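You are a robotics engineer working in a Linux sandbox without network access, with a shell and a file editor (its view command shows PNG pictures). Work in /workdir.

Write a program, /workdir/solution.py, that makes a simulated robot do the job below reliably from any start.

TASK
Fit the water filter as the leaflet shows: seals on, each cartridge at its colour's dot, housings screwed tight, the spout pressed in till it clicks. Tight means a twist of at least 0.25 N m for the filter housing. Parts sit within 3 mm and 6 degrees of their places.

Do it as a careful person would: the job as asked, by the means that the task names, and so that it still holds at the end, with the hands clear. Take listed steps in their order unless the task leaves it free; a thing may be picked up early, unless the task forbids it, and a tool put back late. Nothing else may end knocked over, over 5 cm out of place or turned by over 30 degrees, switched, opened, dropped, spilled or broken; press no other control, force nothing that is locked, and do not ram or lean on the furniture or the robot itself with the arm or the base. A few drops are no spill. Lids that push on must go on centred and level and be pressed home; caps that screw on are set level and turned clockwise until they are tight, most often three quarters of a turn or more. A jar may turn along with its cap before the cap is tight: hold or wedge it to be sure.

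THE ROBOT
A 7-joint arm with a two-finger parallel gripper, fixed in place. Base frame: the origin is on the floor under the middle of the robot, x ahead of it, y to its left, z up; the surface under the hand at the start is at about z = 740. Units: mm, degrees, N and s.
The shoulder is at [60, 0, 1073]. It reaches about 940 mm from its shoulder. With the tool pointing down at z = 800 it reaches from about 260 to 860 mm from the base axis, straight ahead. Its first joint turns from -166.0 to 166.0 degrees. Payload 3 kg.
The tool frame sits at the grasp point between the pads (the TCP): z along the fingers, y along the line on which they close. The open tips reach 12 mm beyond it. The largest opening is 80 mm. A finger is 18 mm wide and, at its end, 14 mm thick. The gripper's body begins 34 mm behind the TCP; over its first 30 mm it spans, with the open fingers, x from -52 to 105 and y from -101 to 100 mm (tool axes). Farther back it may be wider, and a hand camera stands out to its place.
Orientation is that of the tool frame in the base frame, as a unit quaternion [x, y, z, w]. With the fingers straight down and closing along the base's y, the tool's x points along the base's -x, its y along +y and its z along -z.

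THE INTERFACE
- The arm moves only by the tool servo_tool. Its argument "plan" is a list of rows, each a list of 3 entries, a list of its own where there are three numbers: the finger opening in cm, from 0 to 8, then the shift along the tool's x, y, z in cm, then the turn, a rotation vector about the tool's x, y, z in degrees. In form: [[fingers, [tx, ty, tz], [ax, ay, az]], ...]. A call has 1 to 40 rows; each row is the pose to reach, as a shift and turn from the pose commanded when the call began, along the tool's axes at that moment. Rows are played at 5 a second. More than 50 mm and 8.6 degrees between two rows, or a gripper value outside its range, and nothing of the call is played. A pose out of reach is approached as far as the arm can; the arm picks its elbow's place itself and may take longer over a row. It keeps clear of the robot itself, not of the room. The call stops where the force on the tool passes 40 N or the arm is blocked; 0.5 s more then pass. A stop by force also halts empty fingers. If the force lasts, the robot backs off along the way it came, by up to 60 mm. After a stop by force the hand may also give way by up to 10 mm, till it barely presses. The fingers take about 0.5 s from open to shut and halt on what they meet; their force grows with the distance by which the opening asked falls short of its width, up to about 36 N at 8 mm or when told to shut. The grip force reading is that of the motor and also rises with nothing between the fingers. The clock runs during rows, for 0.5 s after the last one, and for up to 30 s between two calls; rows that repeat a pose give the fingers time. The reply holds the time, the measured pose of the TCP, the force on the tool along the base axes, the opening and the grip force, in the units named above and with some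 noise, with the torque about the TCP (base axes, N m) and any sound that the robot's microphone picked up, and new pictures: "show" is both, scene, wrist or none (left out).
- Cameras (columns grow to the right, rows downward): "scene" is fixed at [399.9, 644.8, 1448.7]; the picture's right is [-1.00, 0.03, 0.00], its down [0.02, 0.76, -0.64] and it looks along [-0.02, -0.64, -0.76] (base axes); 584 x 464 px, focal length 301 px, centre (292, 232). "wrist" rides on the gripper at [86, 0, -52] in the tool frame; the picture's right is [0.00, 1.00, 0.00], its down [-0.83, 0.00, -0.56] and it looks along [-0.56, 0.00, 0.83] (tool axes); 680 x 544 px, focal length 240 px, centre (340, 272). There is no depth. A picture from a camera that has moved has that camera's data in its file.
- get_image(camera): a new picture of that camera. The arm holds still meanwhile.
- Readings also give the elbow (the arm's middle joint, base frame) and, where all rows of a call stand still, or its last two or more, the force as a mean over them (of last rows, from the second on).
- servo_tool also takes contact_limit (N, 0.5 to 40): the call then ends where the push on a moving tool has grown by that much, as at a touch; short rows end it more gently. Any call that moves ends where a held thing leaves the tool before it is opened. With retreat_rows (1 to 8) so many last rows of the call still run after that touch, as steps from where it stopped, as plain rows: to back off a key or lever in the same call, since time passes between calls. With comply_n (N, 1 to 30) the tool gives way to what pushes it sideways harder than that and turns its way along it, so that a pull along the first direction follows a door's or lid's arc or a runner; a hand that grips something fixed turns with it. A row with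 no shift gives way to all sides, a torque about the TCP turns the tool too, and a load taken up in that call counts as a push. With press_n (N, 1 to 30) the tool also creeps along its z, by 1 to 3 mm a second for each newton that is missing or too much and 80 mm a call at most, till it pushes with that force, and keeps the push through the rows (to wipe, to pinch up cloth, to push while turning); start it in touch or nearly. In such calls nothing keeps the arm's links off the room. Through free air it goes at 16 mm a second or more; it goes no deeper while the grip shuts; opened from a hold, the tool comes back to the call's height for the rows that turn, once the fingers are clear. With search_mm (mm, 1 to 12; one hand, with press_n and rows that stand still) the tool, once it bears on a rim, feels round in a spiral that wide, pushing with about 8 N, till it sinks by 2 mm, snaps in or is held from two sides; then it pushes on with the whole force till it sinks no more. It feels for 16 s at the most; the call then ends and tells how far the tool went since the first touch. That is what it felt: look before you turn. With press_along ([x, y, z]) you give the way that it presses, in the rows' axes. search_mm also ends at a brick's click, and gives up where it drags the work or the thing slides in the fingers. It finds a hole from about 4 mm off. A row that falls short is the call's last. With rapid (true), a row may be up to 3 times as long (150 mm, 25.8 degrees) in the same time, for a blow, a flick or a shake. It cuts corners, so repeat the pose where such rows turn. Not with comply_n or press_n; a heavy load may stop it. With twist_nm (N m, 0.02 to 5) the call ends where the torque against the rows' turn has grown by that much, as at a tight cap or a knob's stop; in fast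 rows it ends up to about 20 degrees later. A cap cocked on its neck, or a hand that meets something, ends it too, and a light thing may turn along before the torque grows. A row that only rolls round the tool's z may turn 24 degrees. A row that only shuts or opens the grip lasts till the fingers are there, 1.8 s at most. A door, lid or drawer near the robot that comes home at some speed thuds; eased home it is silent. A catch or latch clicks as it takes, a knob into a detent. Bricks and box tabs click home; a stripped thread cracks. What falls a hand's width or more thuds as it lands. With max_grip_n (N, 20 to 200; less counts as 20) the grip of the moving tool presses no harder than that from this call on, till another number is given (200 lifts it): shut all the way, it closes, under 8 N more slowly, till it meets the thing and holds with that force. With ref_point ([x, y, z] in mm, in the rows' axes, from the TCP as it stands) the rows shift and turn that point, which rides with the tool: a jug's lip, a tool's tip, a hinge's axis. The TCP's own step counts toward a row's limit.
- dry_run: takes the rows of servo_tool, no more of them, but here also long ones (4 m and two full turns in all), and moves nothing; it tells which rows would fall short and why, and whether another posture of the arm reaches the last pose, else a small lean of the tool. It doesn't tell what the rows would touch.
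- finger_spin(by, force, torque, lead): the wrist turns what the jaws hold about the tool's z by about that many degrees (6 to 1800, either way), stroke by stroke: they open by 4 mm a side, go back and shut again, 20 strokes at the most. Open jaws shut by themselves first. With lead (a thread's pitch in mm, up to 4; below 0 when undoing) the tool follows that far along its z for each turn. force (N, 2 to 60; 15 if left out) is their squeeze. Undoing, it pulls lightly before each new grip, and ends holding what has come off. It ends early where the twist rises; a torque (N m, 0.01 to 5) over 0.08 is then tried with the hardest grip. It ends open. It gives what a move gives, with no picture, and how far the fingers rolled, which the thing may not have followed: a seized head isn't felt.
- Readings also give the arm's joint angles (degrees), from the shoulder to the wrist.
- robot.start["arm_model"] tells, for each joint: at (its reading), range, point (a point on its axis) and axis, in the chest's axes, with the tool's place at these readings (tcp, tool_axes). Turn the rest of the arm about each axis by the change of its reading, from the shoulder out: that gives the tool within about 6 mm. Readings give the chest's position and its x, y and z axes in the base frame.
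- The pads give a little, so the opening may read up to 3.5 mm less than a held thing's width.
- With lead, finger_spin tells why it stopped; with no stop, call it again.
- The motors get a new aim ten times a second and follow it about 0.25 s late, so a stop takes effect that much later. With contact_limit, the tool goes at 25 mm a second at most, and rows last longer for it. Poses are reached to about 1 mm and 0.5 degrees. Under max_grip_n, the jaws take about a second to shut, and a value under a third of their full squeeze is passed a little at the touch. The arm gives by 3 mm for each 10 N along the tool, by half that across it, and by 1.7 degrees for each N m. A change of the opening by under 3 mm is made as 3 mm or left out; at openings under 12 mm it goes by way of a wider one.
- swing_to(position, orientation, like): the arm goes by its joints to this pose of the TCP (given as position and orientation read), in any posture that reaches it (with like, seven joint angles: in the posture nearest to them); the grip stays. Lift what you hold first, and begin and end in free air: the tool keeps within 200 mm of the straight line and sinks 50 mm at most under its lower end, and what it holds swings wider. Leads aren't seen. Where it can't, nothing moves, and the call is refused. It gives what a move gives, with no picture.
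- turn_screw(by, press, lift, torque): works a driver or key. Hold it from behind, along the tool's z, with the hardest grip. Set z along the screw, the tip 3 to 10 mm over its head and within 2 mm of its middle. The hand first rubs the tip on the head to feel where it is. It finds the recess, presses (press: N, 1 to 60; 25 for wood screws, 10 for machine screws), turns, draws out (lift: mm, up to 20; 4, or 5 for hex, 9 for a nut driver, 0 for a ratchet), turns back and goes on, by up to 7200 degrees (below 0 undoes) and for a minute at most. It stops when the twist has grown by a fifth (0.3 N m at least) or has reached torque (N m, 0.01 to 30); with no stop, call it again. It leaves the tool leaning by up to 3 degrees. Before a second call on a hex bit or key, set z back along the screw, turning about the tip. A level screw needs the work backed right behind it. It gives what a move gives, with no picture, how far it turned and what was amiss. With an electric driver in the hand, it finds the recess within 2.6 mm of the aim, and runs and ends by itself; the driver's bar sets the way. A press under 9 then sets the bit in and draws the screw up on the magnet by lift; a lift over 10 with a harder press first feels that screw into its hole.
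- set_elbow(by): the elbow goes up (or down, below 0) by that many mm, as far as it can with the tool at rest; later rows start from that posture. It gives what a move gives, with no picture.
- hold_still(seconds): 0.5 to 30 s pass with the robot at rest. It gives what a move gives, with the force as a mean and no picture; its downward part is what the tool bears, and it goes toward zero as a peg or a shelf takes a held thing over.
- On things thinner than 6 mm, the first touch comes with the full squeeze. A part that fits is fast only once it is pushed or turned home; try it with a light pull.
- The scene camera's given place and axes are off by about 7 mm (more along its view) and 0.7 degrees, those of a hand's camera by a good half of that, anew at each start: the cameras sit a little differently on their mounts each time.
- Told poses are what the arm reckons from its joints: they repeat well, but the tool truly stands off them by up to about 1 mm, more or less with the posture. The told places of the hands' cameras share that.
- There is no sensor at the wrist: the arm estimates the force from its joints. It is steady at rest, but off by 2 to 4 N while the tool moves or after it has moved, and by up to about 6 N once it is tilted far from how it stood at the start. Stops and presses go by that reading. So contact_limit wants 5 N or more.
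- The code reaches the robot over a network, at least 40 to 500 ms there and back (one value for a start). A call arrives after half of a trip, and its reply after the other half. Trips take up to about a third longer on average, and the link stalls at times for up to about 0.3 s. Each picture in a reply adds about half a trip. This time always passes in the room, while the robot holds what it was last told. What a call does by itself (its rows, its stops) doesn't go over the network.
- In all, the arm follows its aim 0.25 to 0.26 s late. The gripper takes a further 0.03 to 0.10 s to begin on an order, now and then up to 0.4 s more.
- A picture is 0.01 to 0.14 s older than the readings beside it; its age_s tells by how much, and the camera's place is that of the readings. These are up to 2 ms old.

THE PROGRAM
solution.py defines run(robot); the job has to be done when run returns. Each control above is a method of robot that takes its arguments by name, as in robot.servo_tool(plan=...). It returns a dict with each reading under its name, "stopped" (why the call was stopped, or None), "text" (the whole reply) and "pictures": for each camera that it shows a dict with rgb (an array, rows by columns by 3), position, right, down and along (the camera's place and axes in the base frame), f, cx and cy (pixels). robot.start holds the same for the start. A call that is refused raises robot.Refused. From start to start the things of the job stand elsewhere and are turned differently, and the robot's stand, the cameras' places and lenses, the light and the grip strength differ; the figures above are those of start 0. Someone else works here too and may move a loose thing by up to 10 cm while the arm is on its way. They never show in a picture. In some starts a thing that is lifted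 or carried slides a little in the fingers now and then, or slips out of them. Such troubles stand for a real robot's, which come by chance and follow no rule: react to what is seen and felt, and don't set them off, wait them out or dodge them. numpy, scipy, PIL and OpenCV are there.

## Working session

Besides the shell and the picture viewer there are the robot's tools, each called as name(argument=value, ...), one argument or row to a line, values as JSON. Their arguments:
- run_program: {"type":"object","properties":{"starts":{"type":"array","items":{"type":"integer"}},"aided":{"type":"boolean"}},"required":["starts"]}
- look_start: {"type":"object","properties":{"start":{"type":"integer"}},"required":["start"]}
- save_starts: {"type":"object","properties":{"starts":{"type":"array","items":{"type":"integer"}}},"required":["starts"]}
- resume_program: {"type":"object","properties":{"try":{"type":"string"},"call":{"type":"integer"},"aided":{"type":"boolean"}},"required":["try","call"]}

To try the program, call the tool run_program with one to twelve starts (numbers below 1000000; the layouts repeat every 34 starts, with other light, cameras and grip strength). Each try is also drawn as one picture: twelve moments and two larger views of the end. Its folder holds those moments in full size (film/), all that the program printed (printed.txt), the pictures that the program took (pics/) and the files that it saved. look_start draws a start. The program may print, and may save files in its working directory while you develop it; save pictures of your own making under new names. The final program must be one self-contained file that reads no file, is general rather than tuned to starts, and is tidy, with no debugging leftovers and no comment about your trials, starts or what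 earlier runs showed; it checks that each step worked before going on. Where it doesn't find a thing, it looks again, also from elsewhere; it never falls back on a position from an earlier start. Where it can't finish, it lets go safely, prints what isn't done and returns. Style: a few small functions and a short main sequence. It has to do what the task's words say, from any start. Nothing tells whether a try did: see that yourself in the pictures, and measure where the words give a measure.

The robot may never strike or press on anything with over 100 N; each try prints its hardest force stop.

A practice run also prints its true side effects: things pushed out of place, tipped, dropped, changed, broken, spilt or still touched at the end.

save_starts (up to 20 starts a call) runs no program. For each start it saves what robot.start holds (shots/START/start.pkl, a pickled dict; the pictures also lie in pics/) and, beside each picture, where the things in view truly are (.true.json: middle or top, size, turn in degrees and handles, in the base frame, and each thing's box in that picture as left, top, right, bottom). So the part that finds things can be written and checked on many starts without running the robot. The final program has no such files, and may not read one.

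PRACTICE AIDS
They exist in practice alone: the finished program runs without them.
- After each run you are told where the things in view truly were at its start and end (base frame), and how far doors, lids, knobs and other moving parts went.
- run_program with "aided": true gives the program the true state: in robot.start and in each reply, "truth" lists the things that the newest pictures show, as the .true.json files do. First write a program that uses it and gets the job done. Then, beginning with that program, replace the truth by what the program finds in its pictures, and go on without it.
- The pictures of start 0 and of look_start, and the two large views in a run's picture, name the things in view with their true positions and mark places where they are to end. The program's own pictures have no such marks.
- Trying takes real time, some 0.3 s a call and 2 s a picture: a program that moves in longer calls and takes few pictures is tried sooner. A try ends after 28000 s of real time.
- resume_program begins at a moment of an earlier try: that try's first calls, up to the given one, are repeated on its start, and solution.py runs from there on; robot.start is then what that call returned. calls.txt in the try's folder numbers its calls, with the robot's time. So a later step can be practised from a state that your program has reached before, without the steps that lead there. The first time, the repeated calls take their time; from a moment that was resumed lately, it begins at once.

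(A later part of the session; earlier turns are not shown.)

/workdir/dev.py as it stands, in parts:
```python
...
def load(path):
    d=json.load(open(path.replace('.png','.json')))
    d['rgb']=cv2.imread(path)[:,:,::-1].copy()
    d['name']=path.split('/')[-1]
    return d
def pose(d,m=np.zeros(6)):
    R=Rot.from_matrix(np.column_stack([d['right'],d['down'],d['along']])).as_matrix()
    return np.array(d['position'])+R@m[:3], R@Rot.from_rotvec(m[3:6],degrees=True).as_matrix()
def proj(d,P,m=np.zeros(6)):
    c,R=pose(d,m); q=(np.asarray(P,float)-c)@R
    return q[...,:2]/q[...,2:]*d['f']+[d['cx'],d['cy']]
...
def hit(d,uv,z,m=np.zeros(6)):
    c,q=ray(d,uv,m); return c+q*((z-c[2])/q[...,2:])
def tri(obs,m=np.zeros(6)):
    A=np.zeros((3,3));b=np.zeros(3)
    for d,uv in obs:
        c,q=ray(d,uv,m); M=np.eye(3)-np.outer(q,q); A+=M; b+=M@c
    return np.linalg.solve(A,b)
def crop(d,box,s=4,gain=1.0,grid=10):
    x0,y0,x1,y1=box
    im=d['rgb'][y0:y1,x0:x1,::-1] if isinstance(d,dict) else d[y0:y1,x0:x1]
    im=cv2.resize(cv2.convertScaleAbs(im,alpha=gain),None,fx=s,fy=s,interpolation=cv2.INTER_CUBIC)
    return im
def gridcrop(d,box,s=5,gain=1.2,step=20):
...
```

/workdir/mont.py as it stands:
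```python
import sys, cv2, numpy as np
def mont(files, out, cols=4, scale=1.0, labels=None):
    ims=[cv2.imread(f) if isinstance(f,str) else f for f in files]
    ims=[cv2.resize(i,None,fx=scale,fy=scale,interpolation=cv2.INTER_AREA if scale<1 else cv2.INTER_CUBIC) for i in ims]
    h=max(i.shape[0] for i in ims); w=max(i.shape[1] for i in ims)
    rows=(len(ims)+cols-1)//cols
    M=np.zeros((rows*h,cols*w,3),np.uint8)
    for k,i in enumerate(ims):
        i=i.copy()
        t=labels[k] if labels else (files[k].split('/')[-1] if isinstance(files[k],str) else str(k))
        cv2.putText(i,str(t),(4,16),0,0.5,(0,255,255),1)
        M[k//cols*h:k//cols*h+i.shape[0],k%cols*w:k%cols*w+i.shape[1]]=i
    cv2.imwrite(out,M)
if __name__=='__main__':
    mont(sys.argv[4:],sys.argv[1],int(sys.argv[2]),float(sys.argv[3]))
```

View /workdir/v/a.png

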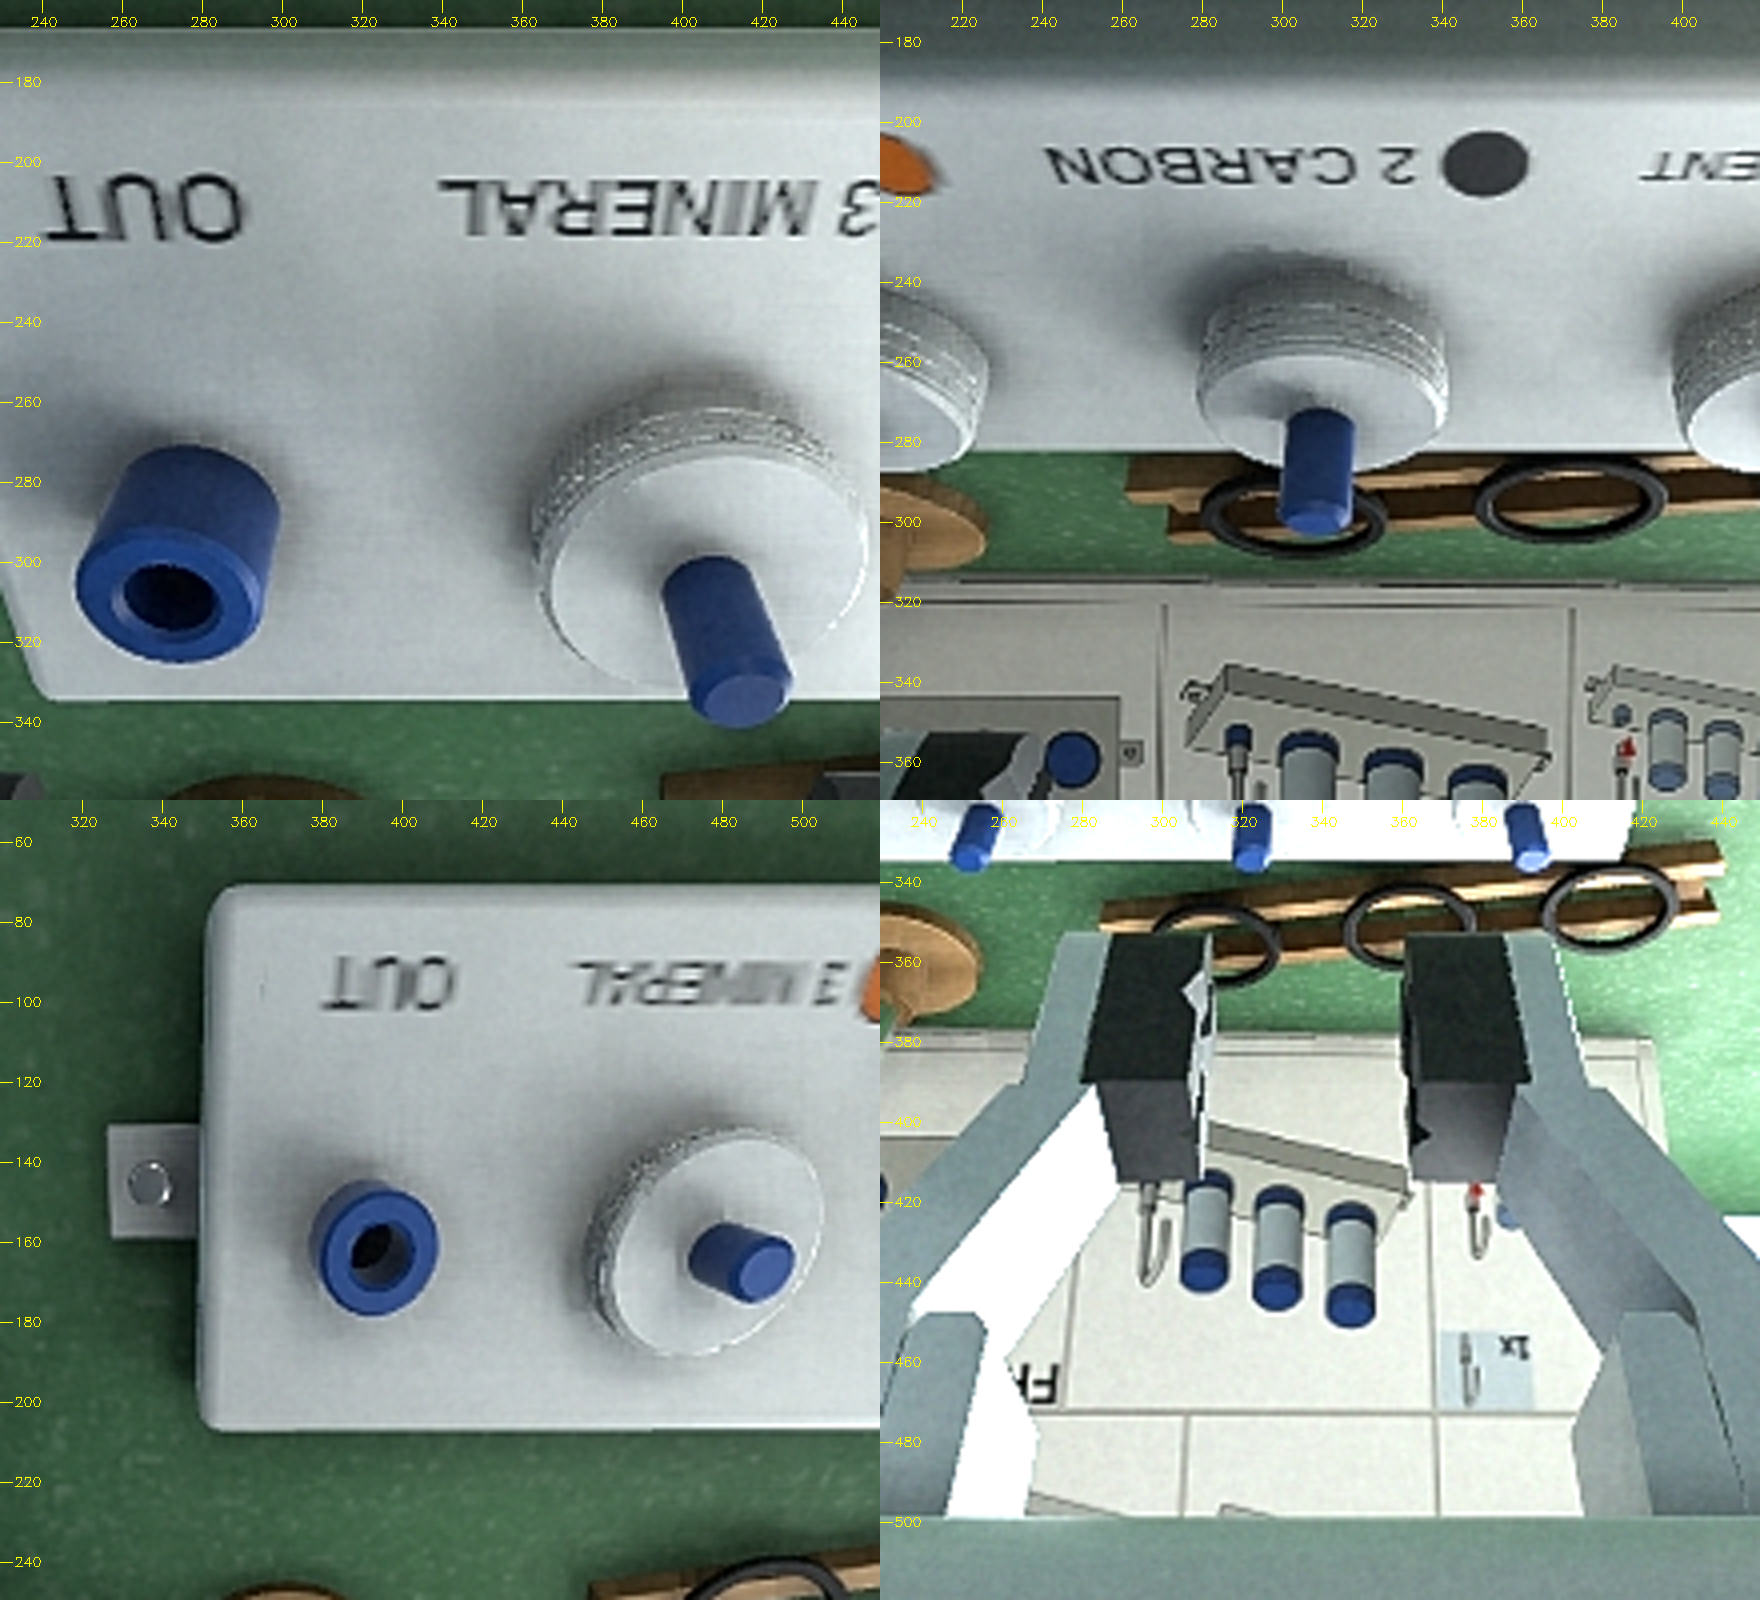

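```bash
cd /workdir; python3 - <<'E'
from dev import *
np.set_printoptions(precision=1,suppress=True)
L=lambda n:load(f'runs/005_start0/pics/{n:03d}_wrist.png')
m=np.array([0.57,-3.23,0.64,-0.1,0.21,-0.22])
a,b,c=L(20),L(26),L(43)
def A(x,y): return (230+x/4-.5,160+y/4-.5)
def B(x,y): return (200+(x-880)/4-.5,170+y/4-.5)
def C(x,y): return (300+x/4-.5,50+(y-800)/4-.5)
pt=tri([(a,A(745,700)),(c,C(765,1268))],m); print('pin3 top',pt)
so=tri([(a,A(170,598)),(c,C(376,1253))],m); print('socket top',so)
o=tri([(a,A(52,177)),(c,C(338,958))],m); print('T',o)
bt=tri([(a,A(705,455)),(c,C(735,1140))],m); print('boss',bt)
print('pin2',hit(b,B(1315,515),pt[2],m))
for z in (784,786,788,790,792,794):
    print(z,hit(a,[A(705,455),A(549,600),A(868,545),A(715,557)],z,m).ravel())
z=o[2]
print(hit(c,[C(500,885),C(500,1430),C(200,1150),C(108,1150)],z,m))
print('dot',hit(b,[B(1485,164),B(1442,164),B(1528,164)],z,m))
print('sock',hit(c,[C(314,1253),C(438,1253),C(345,1253),C(408,1253)],so[2],m))
E
```

```text
pin3 top [636.7 104.3 804.1]
socket top [637.4  34.5 786.3]
T [588.5  24.3 767.7]
boss [617.2 101.8 783.7]
pin2 [632.7 190.  804.1]
784 [616.9 101.5 784.  640.4  84.4 784.  630.9 124.5 784.  632.9 105.3 784. ]
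786 [615.5 100.8 786.  638.5  84.1 786.  629.2 123.4 786.  631.1 104.5 786. ]
788 [614.1 100.1 788.  636.6  83.7 788.  627.5 122.2 788.  629.4 103.8 788. ]
790 [612.8  99.5 790.  634.7  83.4 790.  625.8 121.  790.  627.7 103.  790. ]
792 [611.4  98.8 792.  632.9  83.1 792.  624.2 119.9 792.  626.  102.3 792. ]
794 [610.   98.1 794.  631.   82.8 794.  622.5 118.7 794.  624.3 101.5 794. ]
[[577.5  53.  767.7]
 [680.4  73.4 767.7]
 [620.3  -1.5 767.7]
 [620.3 -20.8 767.7]]
dot [[592.5 216.3 767.7]
 [592.5 210.1 767.7]
 [592.4 222.4 767.7]]
sock [[637.1  21.4 786.3]
 [637.1  46.7 786.3]
 [637.1  27.8 786.3]
 [637.1  40.6 786.3]]
```

```bash
cd /workdir; cat >> dev.py <<'E'

from scipy.ndimage import map_coordinates, gaussian_filter1d
ANG=np.linspace(0,2*np.pi,48,endpoint=False)
def lathe(prof,o=(0,0,0),R=np.eye(3)):
    P=np.concatenate([np.column_stack([r*np.cos(ANG),r*np.sin(ANG),np.full(len(ANG),z)]) for r,z in prof])
    return P@R.T+o
def hull_samples(uv,step=3):
    h=cv2.convexHull(uv.astype(np.float32),returnPoints=False).ravel()
    i,j=h,np.roll(h,-1); e=uv[j]-uv[i]; l=np.linalg.norm(e,axis=1)+1e-9
    cum=np.r_[0,np.cumsum(l)]; n=int(np.clip(cum[-1]/step,12,120)); s=(np.arange(n)+.5)*cum[-1]/n
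    k=np.searchsorted(cum,s)-1; t=(s-cum[k])/l[k]
    nr=np.column_stack([e[k,1],-e[k,0]])/l[k,None]
    p=uv[i[k]]*(1-t[:,None])+uv[j[k]]*t[:,None]
    nr*=np.sign(np.sum(nr*(p-uv[h].mean(0)),1))[:,None]
    return i[k],j[k],t,p,nr
def chan(c,kind):
    r,g,b=c[...,0],c[...,1],c[...,2]; s=r+g+b+30
    return {'blue':(b-(r+g)/2)/s*3,'orange':(r-(b+g)/2)/s*3,'dark':-np.log(s)*.5,'light':np.log(s)*.5,'ng':((r+b)/2-g)/s*4}[kind]
def edges(v,p,nr,kind,reach):
    if 'f32' not in v: v['f32']=v['rgb'].astype(np.float32)
    s=np.arange(-reach-3,reach+3.01,.5)
    q=(p[:,None]+nr[:,None]*s[None,:,None]-.5).astype(np.float32)
    c=cv2.remap(v['f32'],q[...,0],q[...,1],cv2.INTER_LINEAR,borderMode=cv2.BORDER_REPLICATE)
    g=np.linalg.norm(gaussian_filter1d(c,1.2,axis=1,order=1),axis=2)
    k=chan(gaussian_filter1d(c,1.2,axis=1),kind)
    d=np.zeros_like(k); d[:,4:-4]=k[:,:-8]-k[:,8:]
    pk=np.zeros_like(g,bool); pk[:,6:-6]=((g>=np.roll(g,1,1))&(g>np.roll(g,-1,1)))[:,6:-6]
    sc=pk*np.clip(d,0,None)*np.sqrt(g)
    b=sc.argmax(1); r=np.arange(len(p)); b1=np.clip(b,1,len(s)-2)
    off=(g[r,b1-1]-g[r,b1+1])/(2*(g[r,b1-1]-2*g[r,b1]+g[r,b1+1])-1e-9)
    ok=(sc[r,b]>0)&(d[r,b]>.08)&(p[:,0]>8)&(p[:,0]<672)&(p[:,1]>8)&(p[:,1]<490)&~((p[:,1]>345)&(abs(p[:,0]-340)>75))
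    return p+nr*(s[b]+.5*np.clip(off,-1,1))[:,None],ok
def fit(V,model,x0,mount,reaches=(6,3,2,1.5),prior=None,draw=None,shift=False):
    x=np.array(x0,float)
    for reach in reaches:
        obs=[]
        parts=model(x)
        for vi,v in enumerate(V):
            m=mount(x,vi); c,R=pose(v,m)
            for k,(P,kind) in enumerate(parts):
                if ((P-c)@R[:,2]).min()<20: continue
                uv=proj(v,P,m)
                if uv[:,0].max()<0 or uv[:,0].min()>680 or uv[:,1].max()<0 or uv[:,1].min()>500: continue
                i,j,t,p,nr=hull_samples(uv)
                e,ok=edges(v,p,nr,kind,reach)
                if ok.sum()>3: obs.append((vi,k,i[ok],j[ok],t[ok,None],e[ok],nr[ok]))
        def res(x):
            parts=model(x); out=[]
            cams=[pose(v,mount(x,vi)) for vi,v in enumerate(V)]
            for vi,k,i,j,t,e,nr in obs:
                P=parts[k][0]; c,R=cams[vi]; q=(np.stack([P[i],P[j]])-c)@R; uv=q[...,:2]/q[...,2:]*V[vi]['f']+[340,272]
                out.append(np.sum((uv[0]*(1-t)+uv[1]*t-e)*nr,1))
            if prior is not None: out.append(prior(x))
            return np.concatenate(out)
        r=least_squares(res,x,loss='cauchy',f_scale=max(.4,reach/5),max_nfev=12,diff_step=None); x=r.x
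        print(reach,len(r.fun),np.median(abs(r.fun)).round(3))
    return x
def overlay(v,parts,m,box=(0,0,680,544),s=2,gain=1.3):
    im=crop(v,box,s,gain)
    for P,kind in parts:
        uv=(proj(v,P,m)-box[:2])*s-.5
        h=cv2.convexHull(uv.astype(np.float32))
        cv2.polylines(im,[np.round(h*16).astype(np.int32)],True,(0,0,255),1,cv2.LINE_AA,4)
    return im
E
cat > geo1.py <<'E'
from dev import *
from mont import mont
np.set_printoptions(precision=2,suppress=True,linewidth=150)
L=lambda n:load(f'runs/005_start0/pics/{n:03d}_wrist.png')
V=[L(n) for n in (1,2,3,5,6,7,9,10,11,13,14,17,18,19,20,24,26,43,45,46,47)]
m0=[0.57,-3.23,0.64,-0.1,0.21,-0.22]
names='x y yaw sp sock ztop zb zpin rpin zs rs rh du dv rd a0 a1 b0 b1'.split()
x0=np.r_[m0,636,190,-89.5,85,155,768,784,804,5.5,786.3,12.6,6.4,-26,-44,6,-120,190,-60,45]
def model(x):
    X,Y,yaw,sp,sock,zt,zb,zp,rp,zs,rs,rh,du,dv,rd,a0,a1,b0,b1=x[6:25]
    R=Rot.from_euler('z',yaw,degrees=True).as_matrix(); o=np.array([X,Y,0])
    at=lambda u,v=0:o+R@[u,v,0]
    P=[(lathe([(rp,zb),(rp,zp-1.5),(rp-1.5,zp)],at(k*sp)),'blue') for k in (-1,0,1)]
    P+=[(lathe([(rs,zt),(rs,zs-1),(rs-1,zs)],at(sock)),'blue')]
    P+=[(lathe([(rd,zt)],at(du,dv)),'dark'),(lathe([(rd,zt)],at(du+sp,dv)),'orange')]
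    rr=4
    box=np.concatenate([lathe([(rr,740),(rr,zt-rr),(rr*.866,zt-rr*.5),(rr*.5,zt-rr*.134),(0,zt)],at(u,v))[::4] for u in (a0+rr,a1-rr) for v in (b0+rr,b1-rr)])
    P+=[(box,'ng')]
    return P
x=fit(V,model,x0,lambda x,vi:x[:6],(8,5,3,2))
print(x[:6],dict(zip(names,x[6:].round(2).tolist())))
n=len(V)
x=fit(V,model,np.r_[x,np.zeros(6*n)],lambda x,vi:x[:6]+x[25+6*vi:31+6*vi],(2,1.5),prior=lambda x:(x[25:].reshape(-1,6)/[.5,.5,.5,.1,.1,.1]).ravel()*.6)
print(x[:6],dict(zip(names,x[6:25].round(2).tolist())))
print(x[25:].reshape(-1,6))
np.save('x_head.npy',x)
mont([overlay(V[i],model(x),x[:6]+x[25+6*i:31+6*i],(0,50,680,400),1.4) for i in (4,12,16,17)],'v/a.png',2)
E
time python3 geo1.py
```

```text
8 4589 0.315
5 4662 0.289
3 4688 0.277
2 4677 0.271
[ 0.49 -3.88  0.86 -0.19  0.24 -0.21] {'x': 637.68, 'y': 189.96, 'yaw': -89.94, 'sp': 84.91, 'sock': 154.94, 'ztop': 767.57, 'zb': 784.52, 'zpin': 803.4, 'rpin': 5.88, 'zs': 787.28, 'rs': 11.74, 'rh': -11.1, 'du': -27.16, 'dv': -45.45, 'rd': 6.38, 'a0': -129.45, 'a1': 189.08, 'b0': -60.19, 'b1': 44.22}
2 4809 0.166
1.5 4798 0.14
[ 0.65 -4.42  1.63 -0.26  0.2  -0.13] {'x': 637.81, 'y': 190.02, 'yaw': -90.02, 'sp': 84.8, 'sock': 154.66, 'ztop': 767.14, 'zb': 784.06, 'zpin': 802.88, 'rpin': 5.86, 'zs': 786.82, 'rs': 11.73, 'rh': 286406.92, 'du': -27.13, 'dv': -45.36, 'rd': 6.41, 'a0': -129.23, 'a1': 188.79, 'b0': -60.1, 'b1': 44.09}
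[[-0.07 -0.08  0.1   0.02 -0.03 -0.02]
 [-0.07  0.07 -0.21 -0.13 -0.02 -0.01]
 [ 0.34 -0.04 -0.03  0.01 -0.04 -0.12]
 [-0.49  0.02 -0.12 -0.   -0.09  0.03]
 [-0.14 -0.05 -0.07  0.01  0.06 -0.07]
 [ 0.14  0.11  0.05  0.04  0.   -0.07]
 [-0.22 -0.54  0.3  -0.02  0.01  0.04]
 [-0.15  0.08 -0.05  0.02 -0.04  0.01]
 [ 0.08 -0.06 -0.22 -0.1  -0.06 -0.01]
 [ 0.12 -0.04  0.22  0.    0.01  0.07]
 [ 0.04  0.18  0.37  0.15 -0.06 -0.01]
 [ 0.01 -0.04  0.03 -0.12 -0.05 -0.05]
 [-0.02  0.23 -0.21 -0.07  0.05  0.02]
 [ 0.05  0.34 -0.1   0.02 -0.   -0.01]
 [ 0.07 -0.05  0.05 -0.08  0.05  0.02]
 [-0.1   0.13 -0.37  0.01  0.02 -0.03]
 [ 0.37 -0.24 -0.54 -0.02  0.02  0.03]
 [-0.14 -0.67  0.62 -0.03  0.15  0.04]
 [-0.17 -0.27 -0.01  0.08  0.14  0.06]
 [ 0.22  0.16  0.78  0.12  0.11  0.01]
 [ 0.11 -0.02  0.39  0.22 -0.01 -0.04]]
real	0m22.546s
user	0m23.932s
sys	0m0.390s
```

View /workdir/v/a.png

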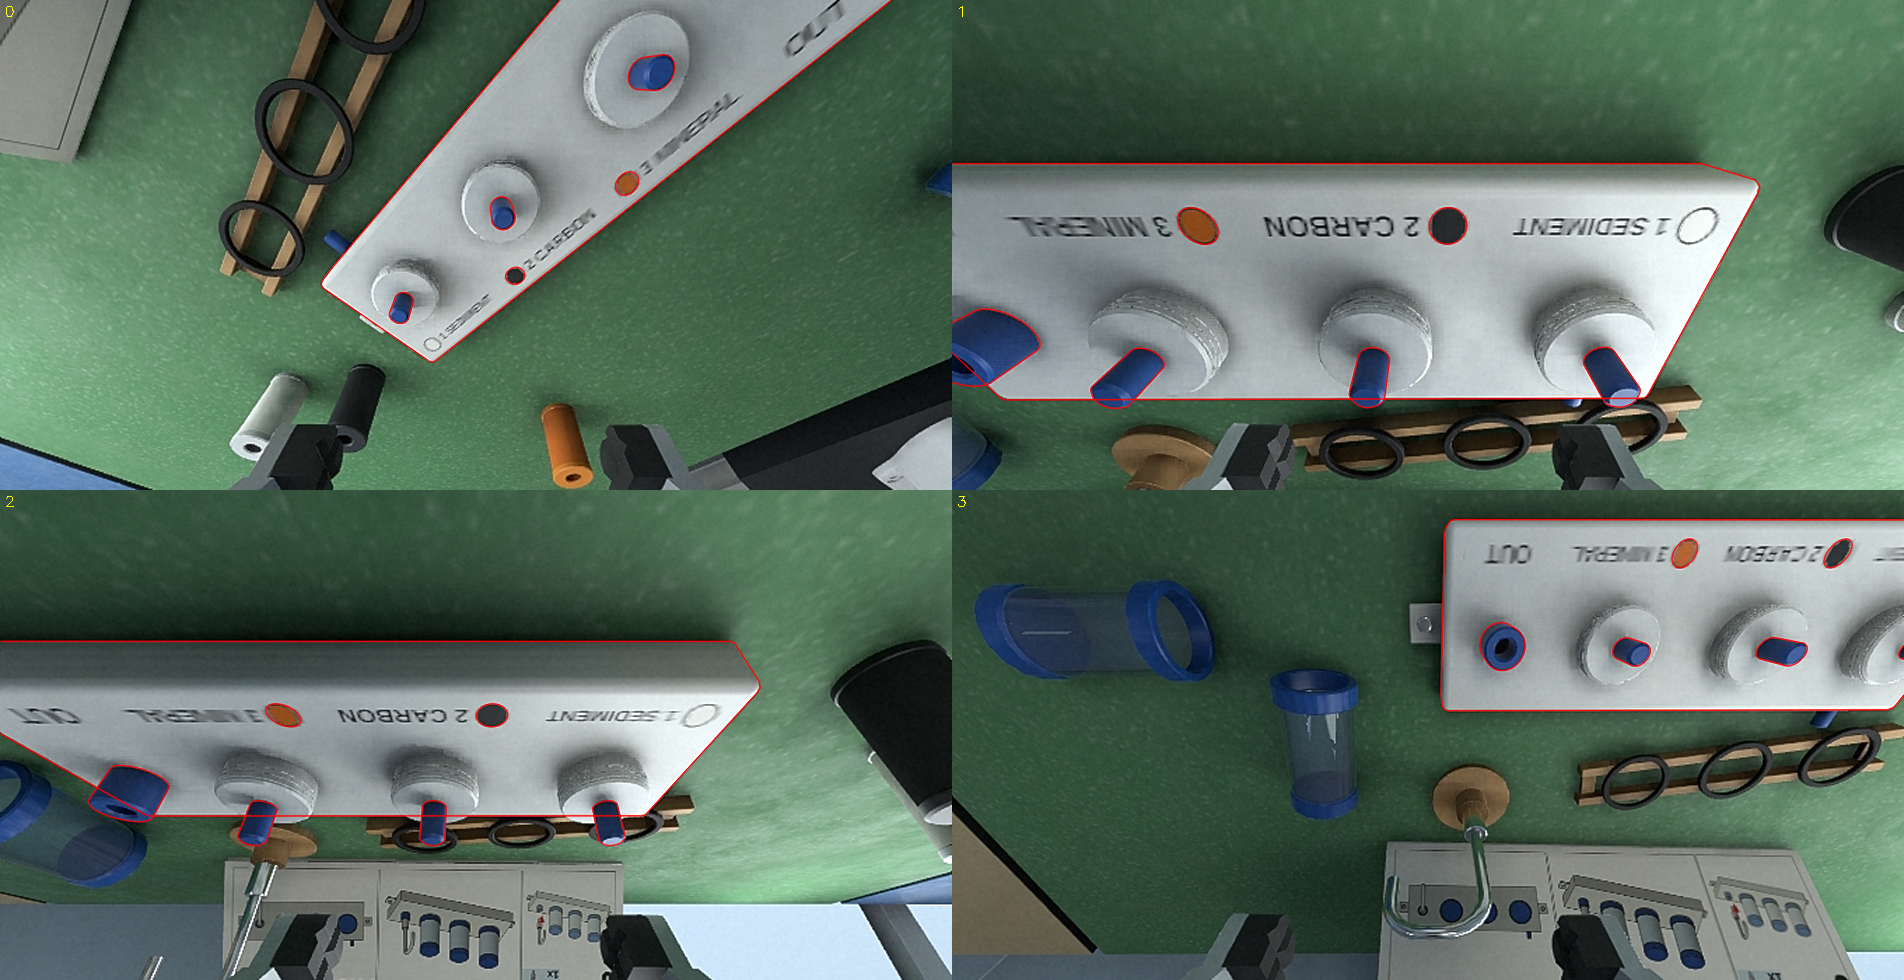

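```bash
cd /workdir; cat > geo2.py <<'E'
from dev import *
from mont import mont
np.set_printoptions(precision=2,suppress=True,linewidth=150)
L=lambda n:load(f'runs/005_start0/pics/{n:03d}_wrist.png')
m=np.array([0.55,-3.9,0.9,-0.19,0.22,-0.19])
def axR(yaw,el):
    return Rot.from_euler('ZY',[yaw,90-el],degrees=True).as_matrix()
V=[L(n) for n in (43,45,46,47,49,50,51,53)]
def model(x):
    r0,h0,r1,h1,Ln,rt=x[:6]; P=[]
    for k in range(2):
        o=x[6+5*k:9+5*k]; R=axR(*x[9+5*k:11+5*k])
        P+=[(lathe([(r0-1,-Ln/2),(r0,-Ln/2+1),(r0,-Ln/2+h0-.5),(r0-.5,-Ln/2+h0)],o,R),'blue'),(lathe([(r1-.5,Ln/2-h1),(r1,Ln/2-h1+.5),(r1,Ln/2-1.5),(r1-1.5,Ln/2)],o,R),'blue')]
    return P
x=fit(V,model,[28,16,27,14,100,25,633,-210,767,-90,-1,710,-90,767,-6,-1],lambda x,i:m,(4,3,2,1.5)); print(x)
ims=[overlay(V[5],model(x),m,(220,200,440,340),4,2),overlay(V[6],model(x),m,(220,200,440,380),4,2),overlay(V[7],model(x),m,(220,190,440,370),4,2)]
V=[L(n) for n in (1,2,3,5,6,7,9,10,11,13,14,43,45,46,47)]
def model(x):
    ro,ri,z=x[:3]; P=[]
    for k in range(3):
        o=np.r_[x[3+2*k:5+2*k],z]; a=(ro-ri)/2
        P+=[(lathe([((ro+ri)/2+a*np.cos(t),a*np.sin(t)) for t in np.radians([-90,-60,-30,0,30,60,90])],o),'dark')]
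    return P
x=fit(V,lambda x:model(np.r_[x[0],x[0]-4,x[1:]]),[27,754,727,327,739,247,751,168],lambda x,i:m,(4,3,2,1.5)); print(x)
V=[load(f'runs/004_start0/pics/008_wrist.png')]
ims.append(overlay(V[0],model(np.r_[x[0],x[0]-4,x[1:]]),m,(200,0,420,140),4,2))
mont(ims,'v/a.png',2)
ims=[gridcrop(load('runs/004_start0/pics/009_wrist.png'),(20,20,300,230),3.5,1.5),gridcrop(L(43),(280,220,420,390),4.5,1.6),gridcrop(L(41),(290,210,390,330),5,1.6),gridcrop(L(26),(70,270,250,450),4,1.6)]
mont(ims,'v/b.png',2,labels=['']*4)
E
python3 geo2.py
```

```text
4 1554 0.335
3 1653 0.347
2 1645 0.344
1.5 1629 0.334
[     27.94      13.5       26.24      14.88     100.28 1243643.94     632.65    -209.63     764.47     -89.84      -0.98     710.44     -90.45
     764.02      -5.86      -1.21]
4 1892 0.301
3 1868 0.288
2 1780 0.248
1.5 1724 0.23
[ 27.59 751.35 726.63 326.25 738.53 247.16 750.41 168.  ]
```

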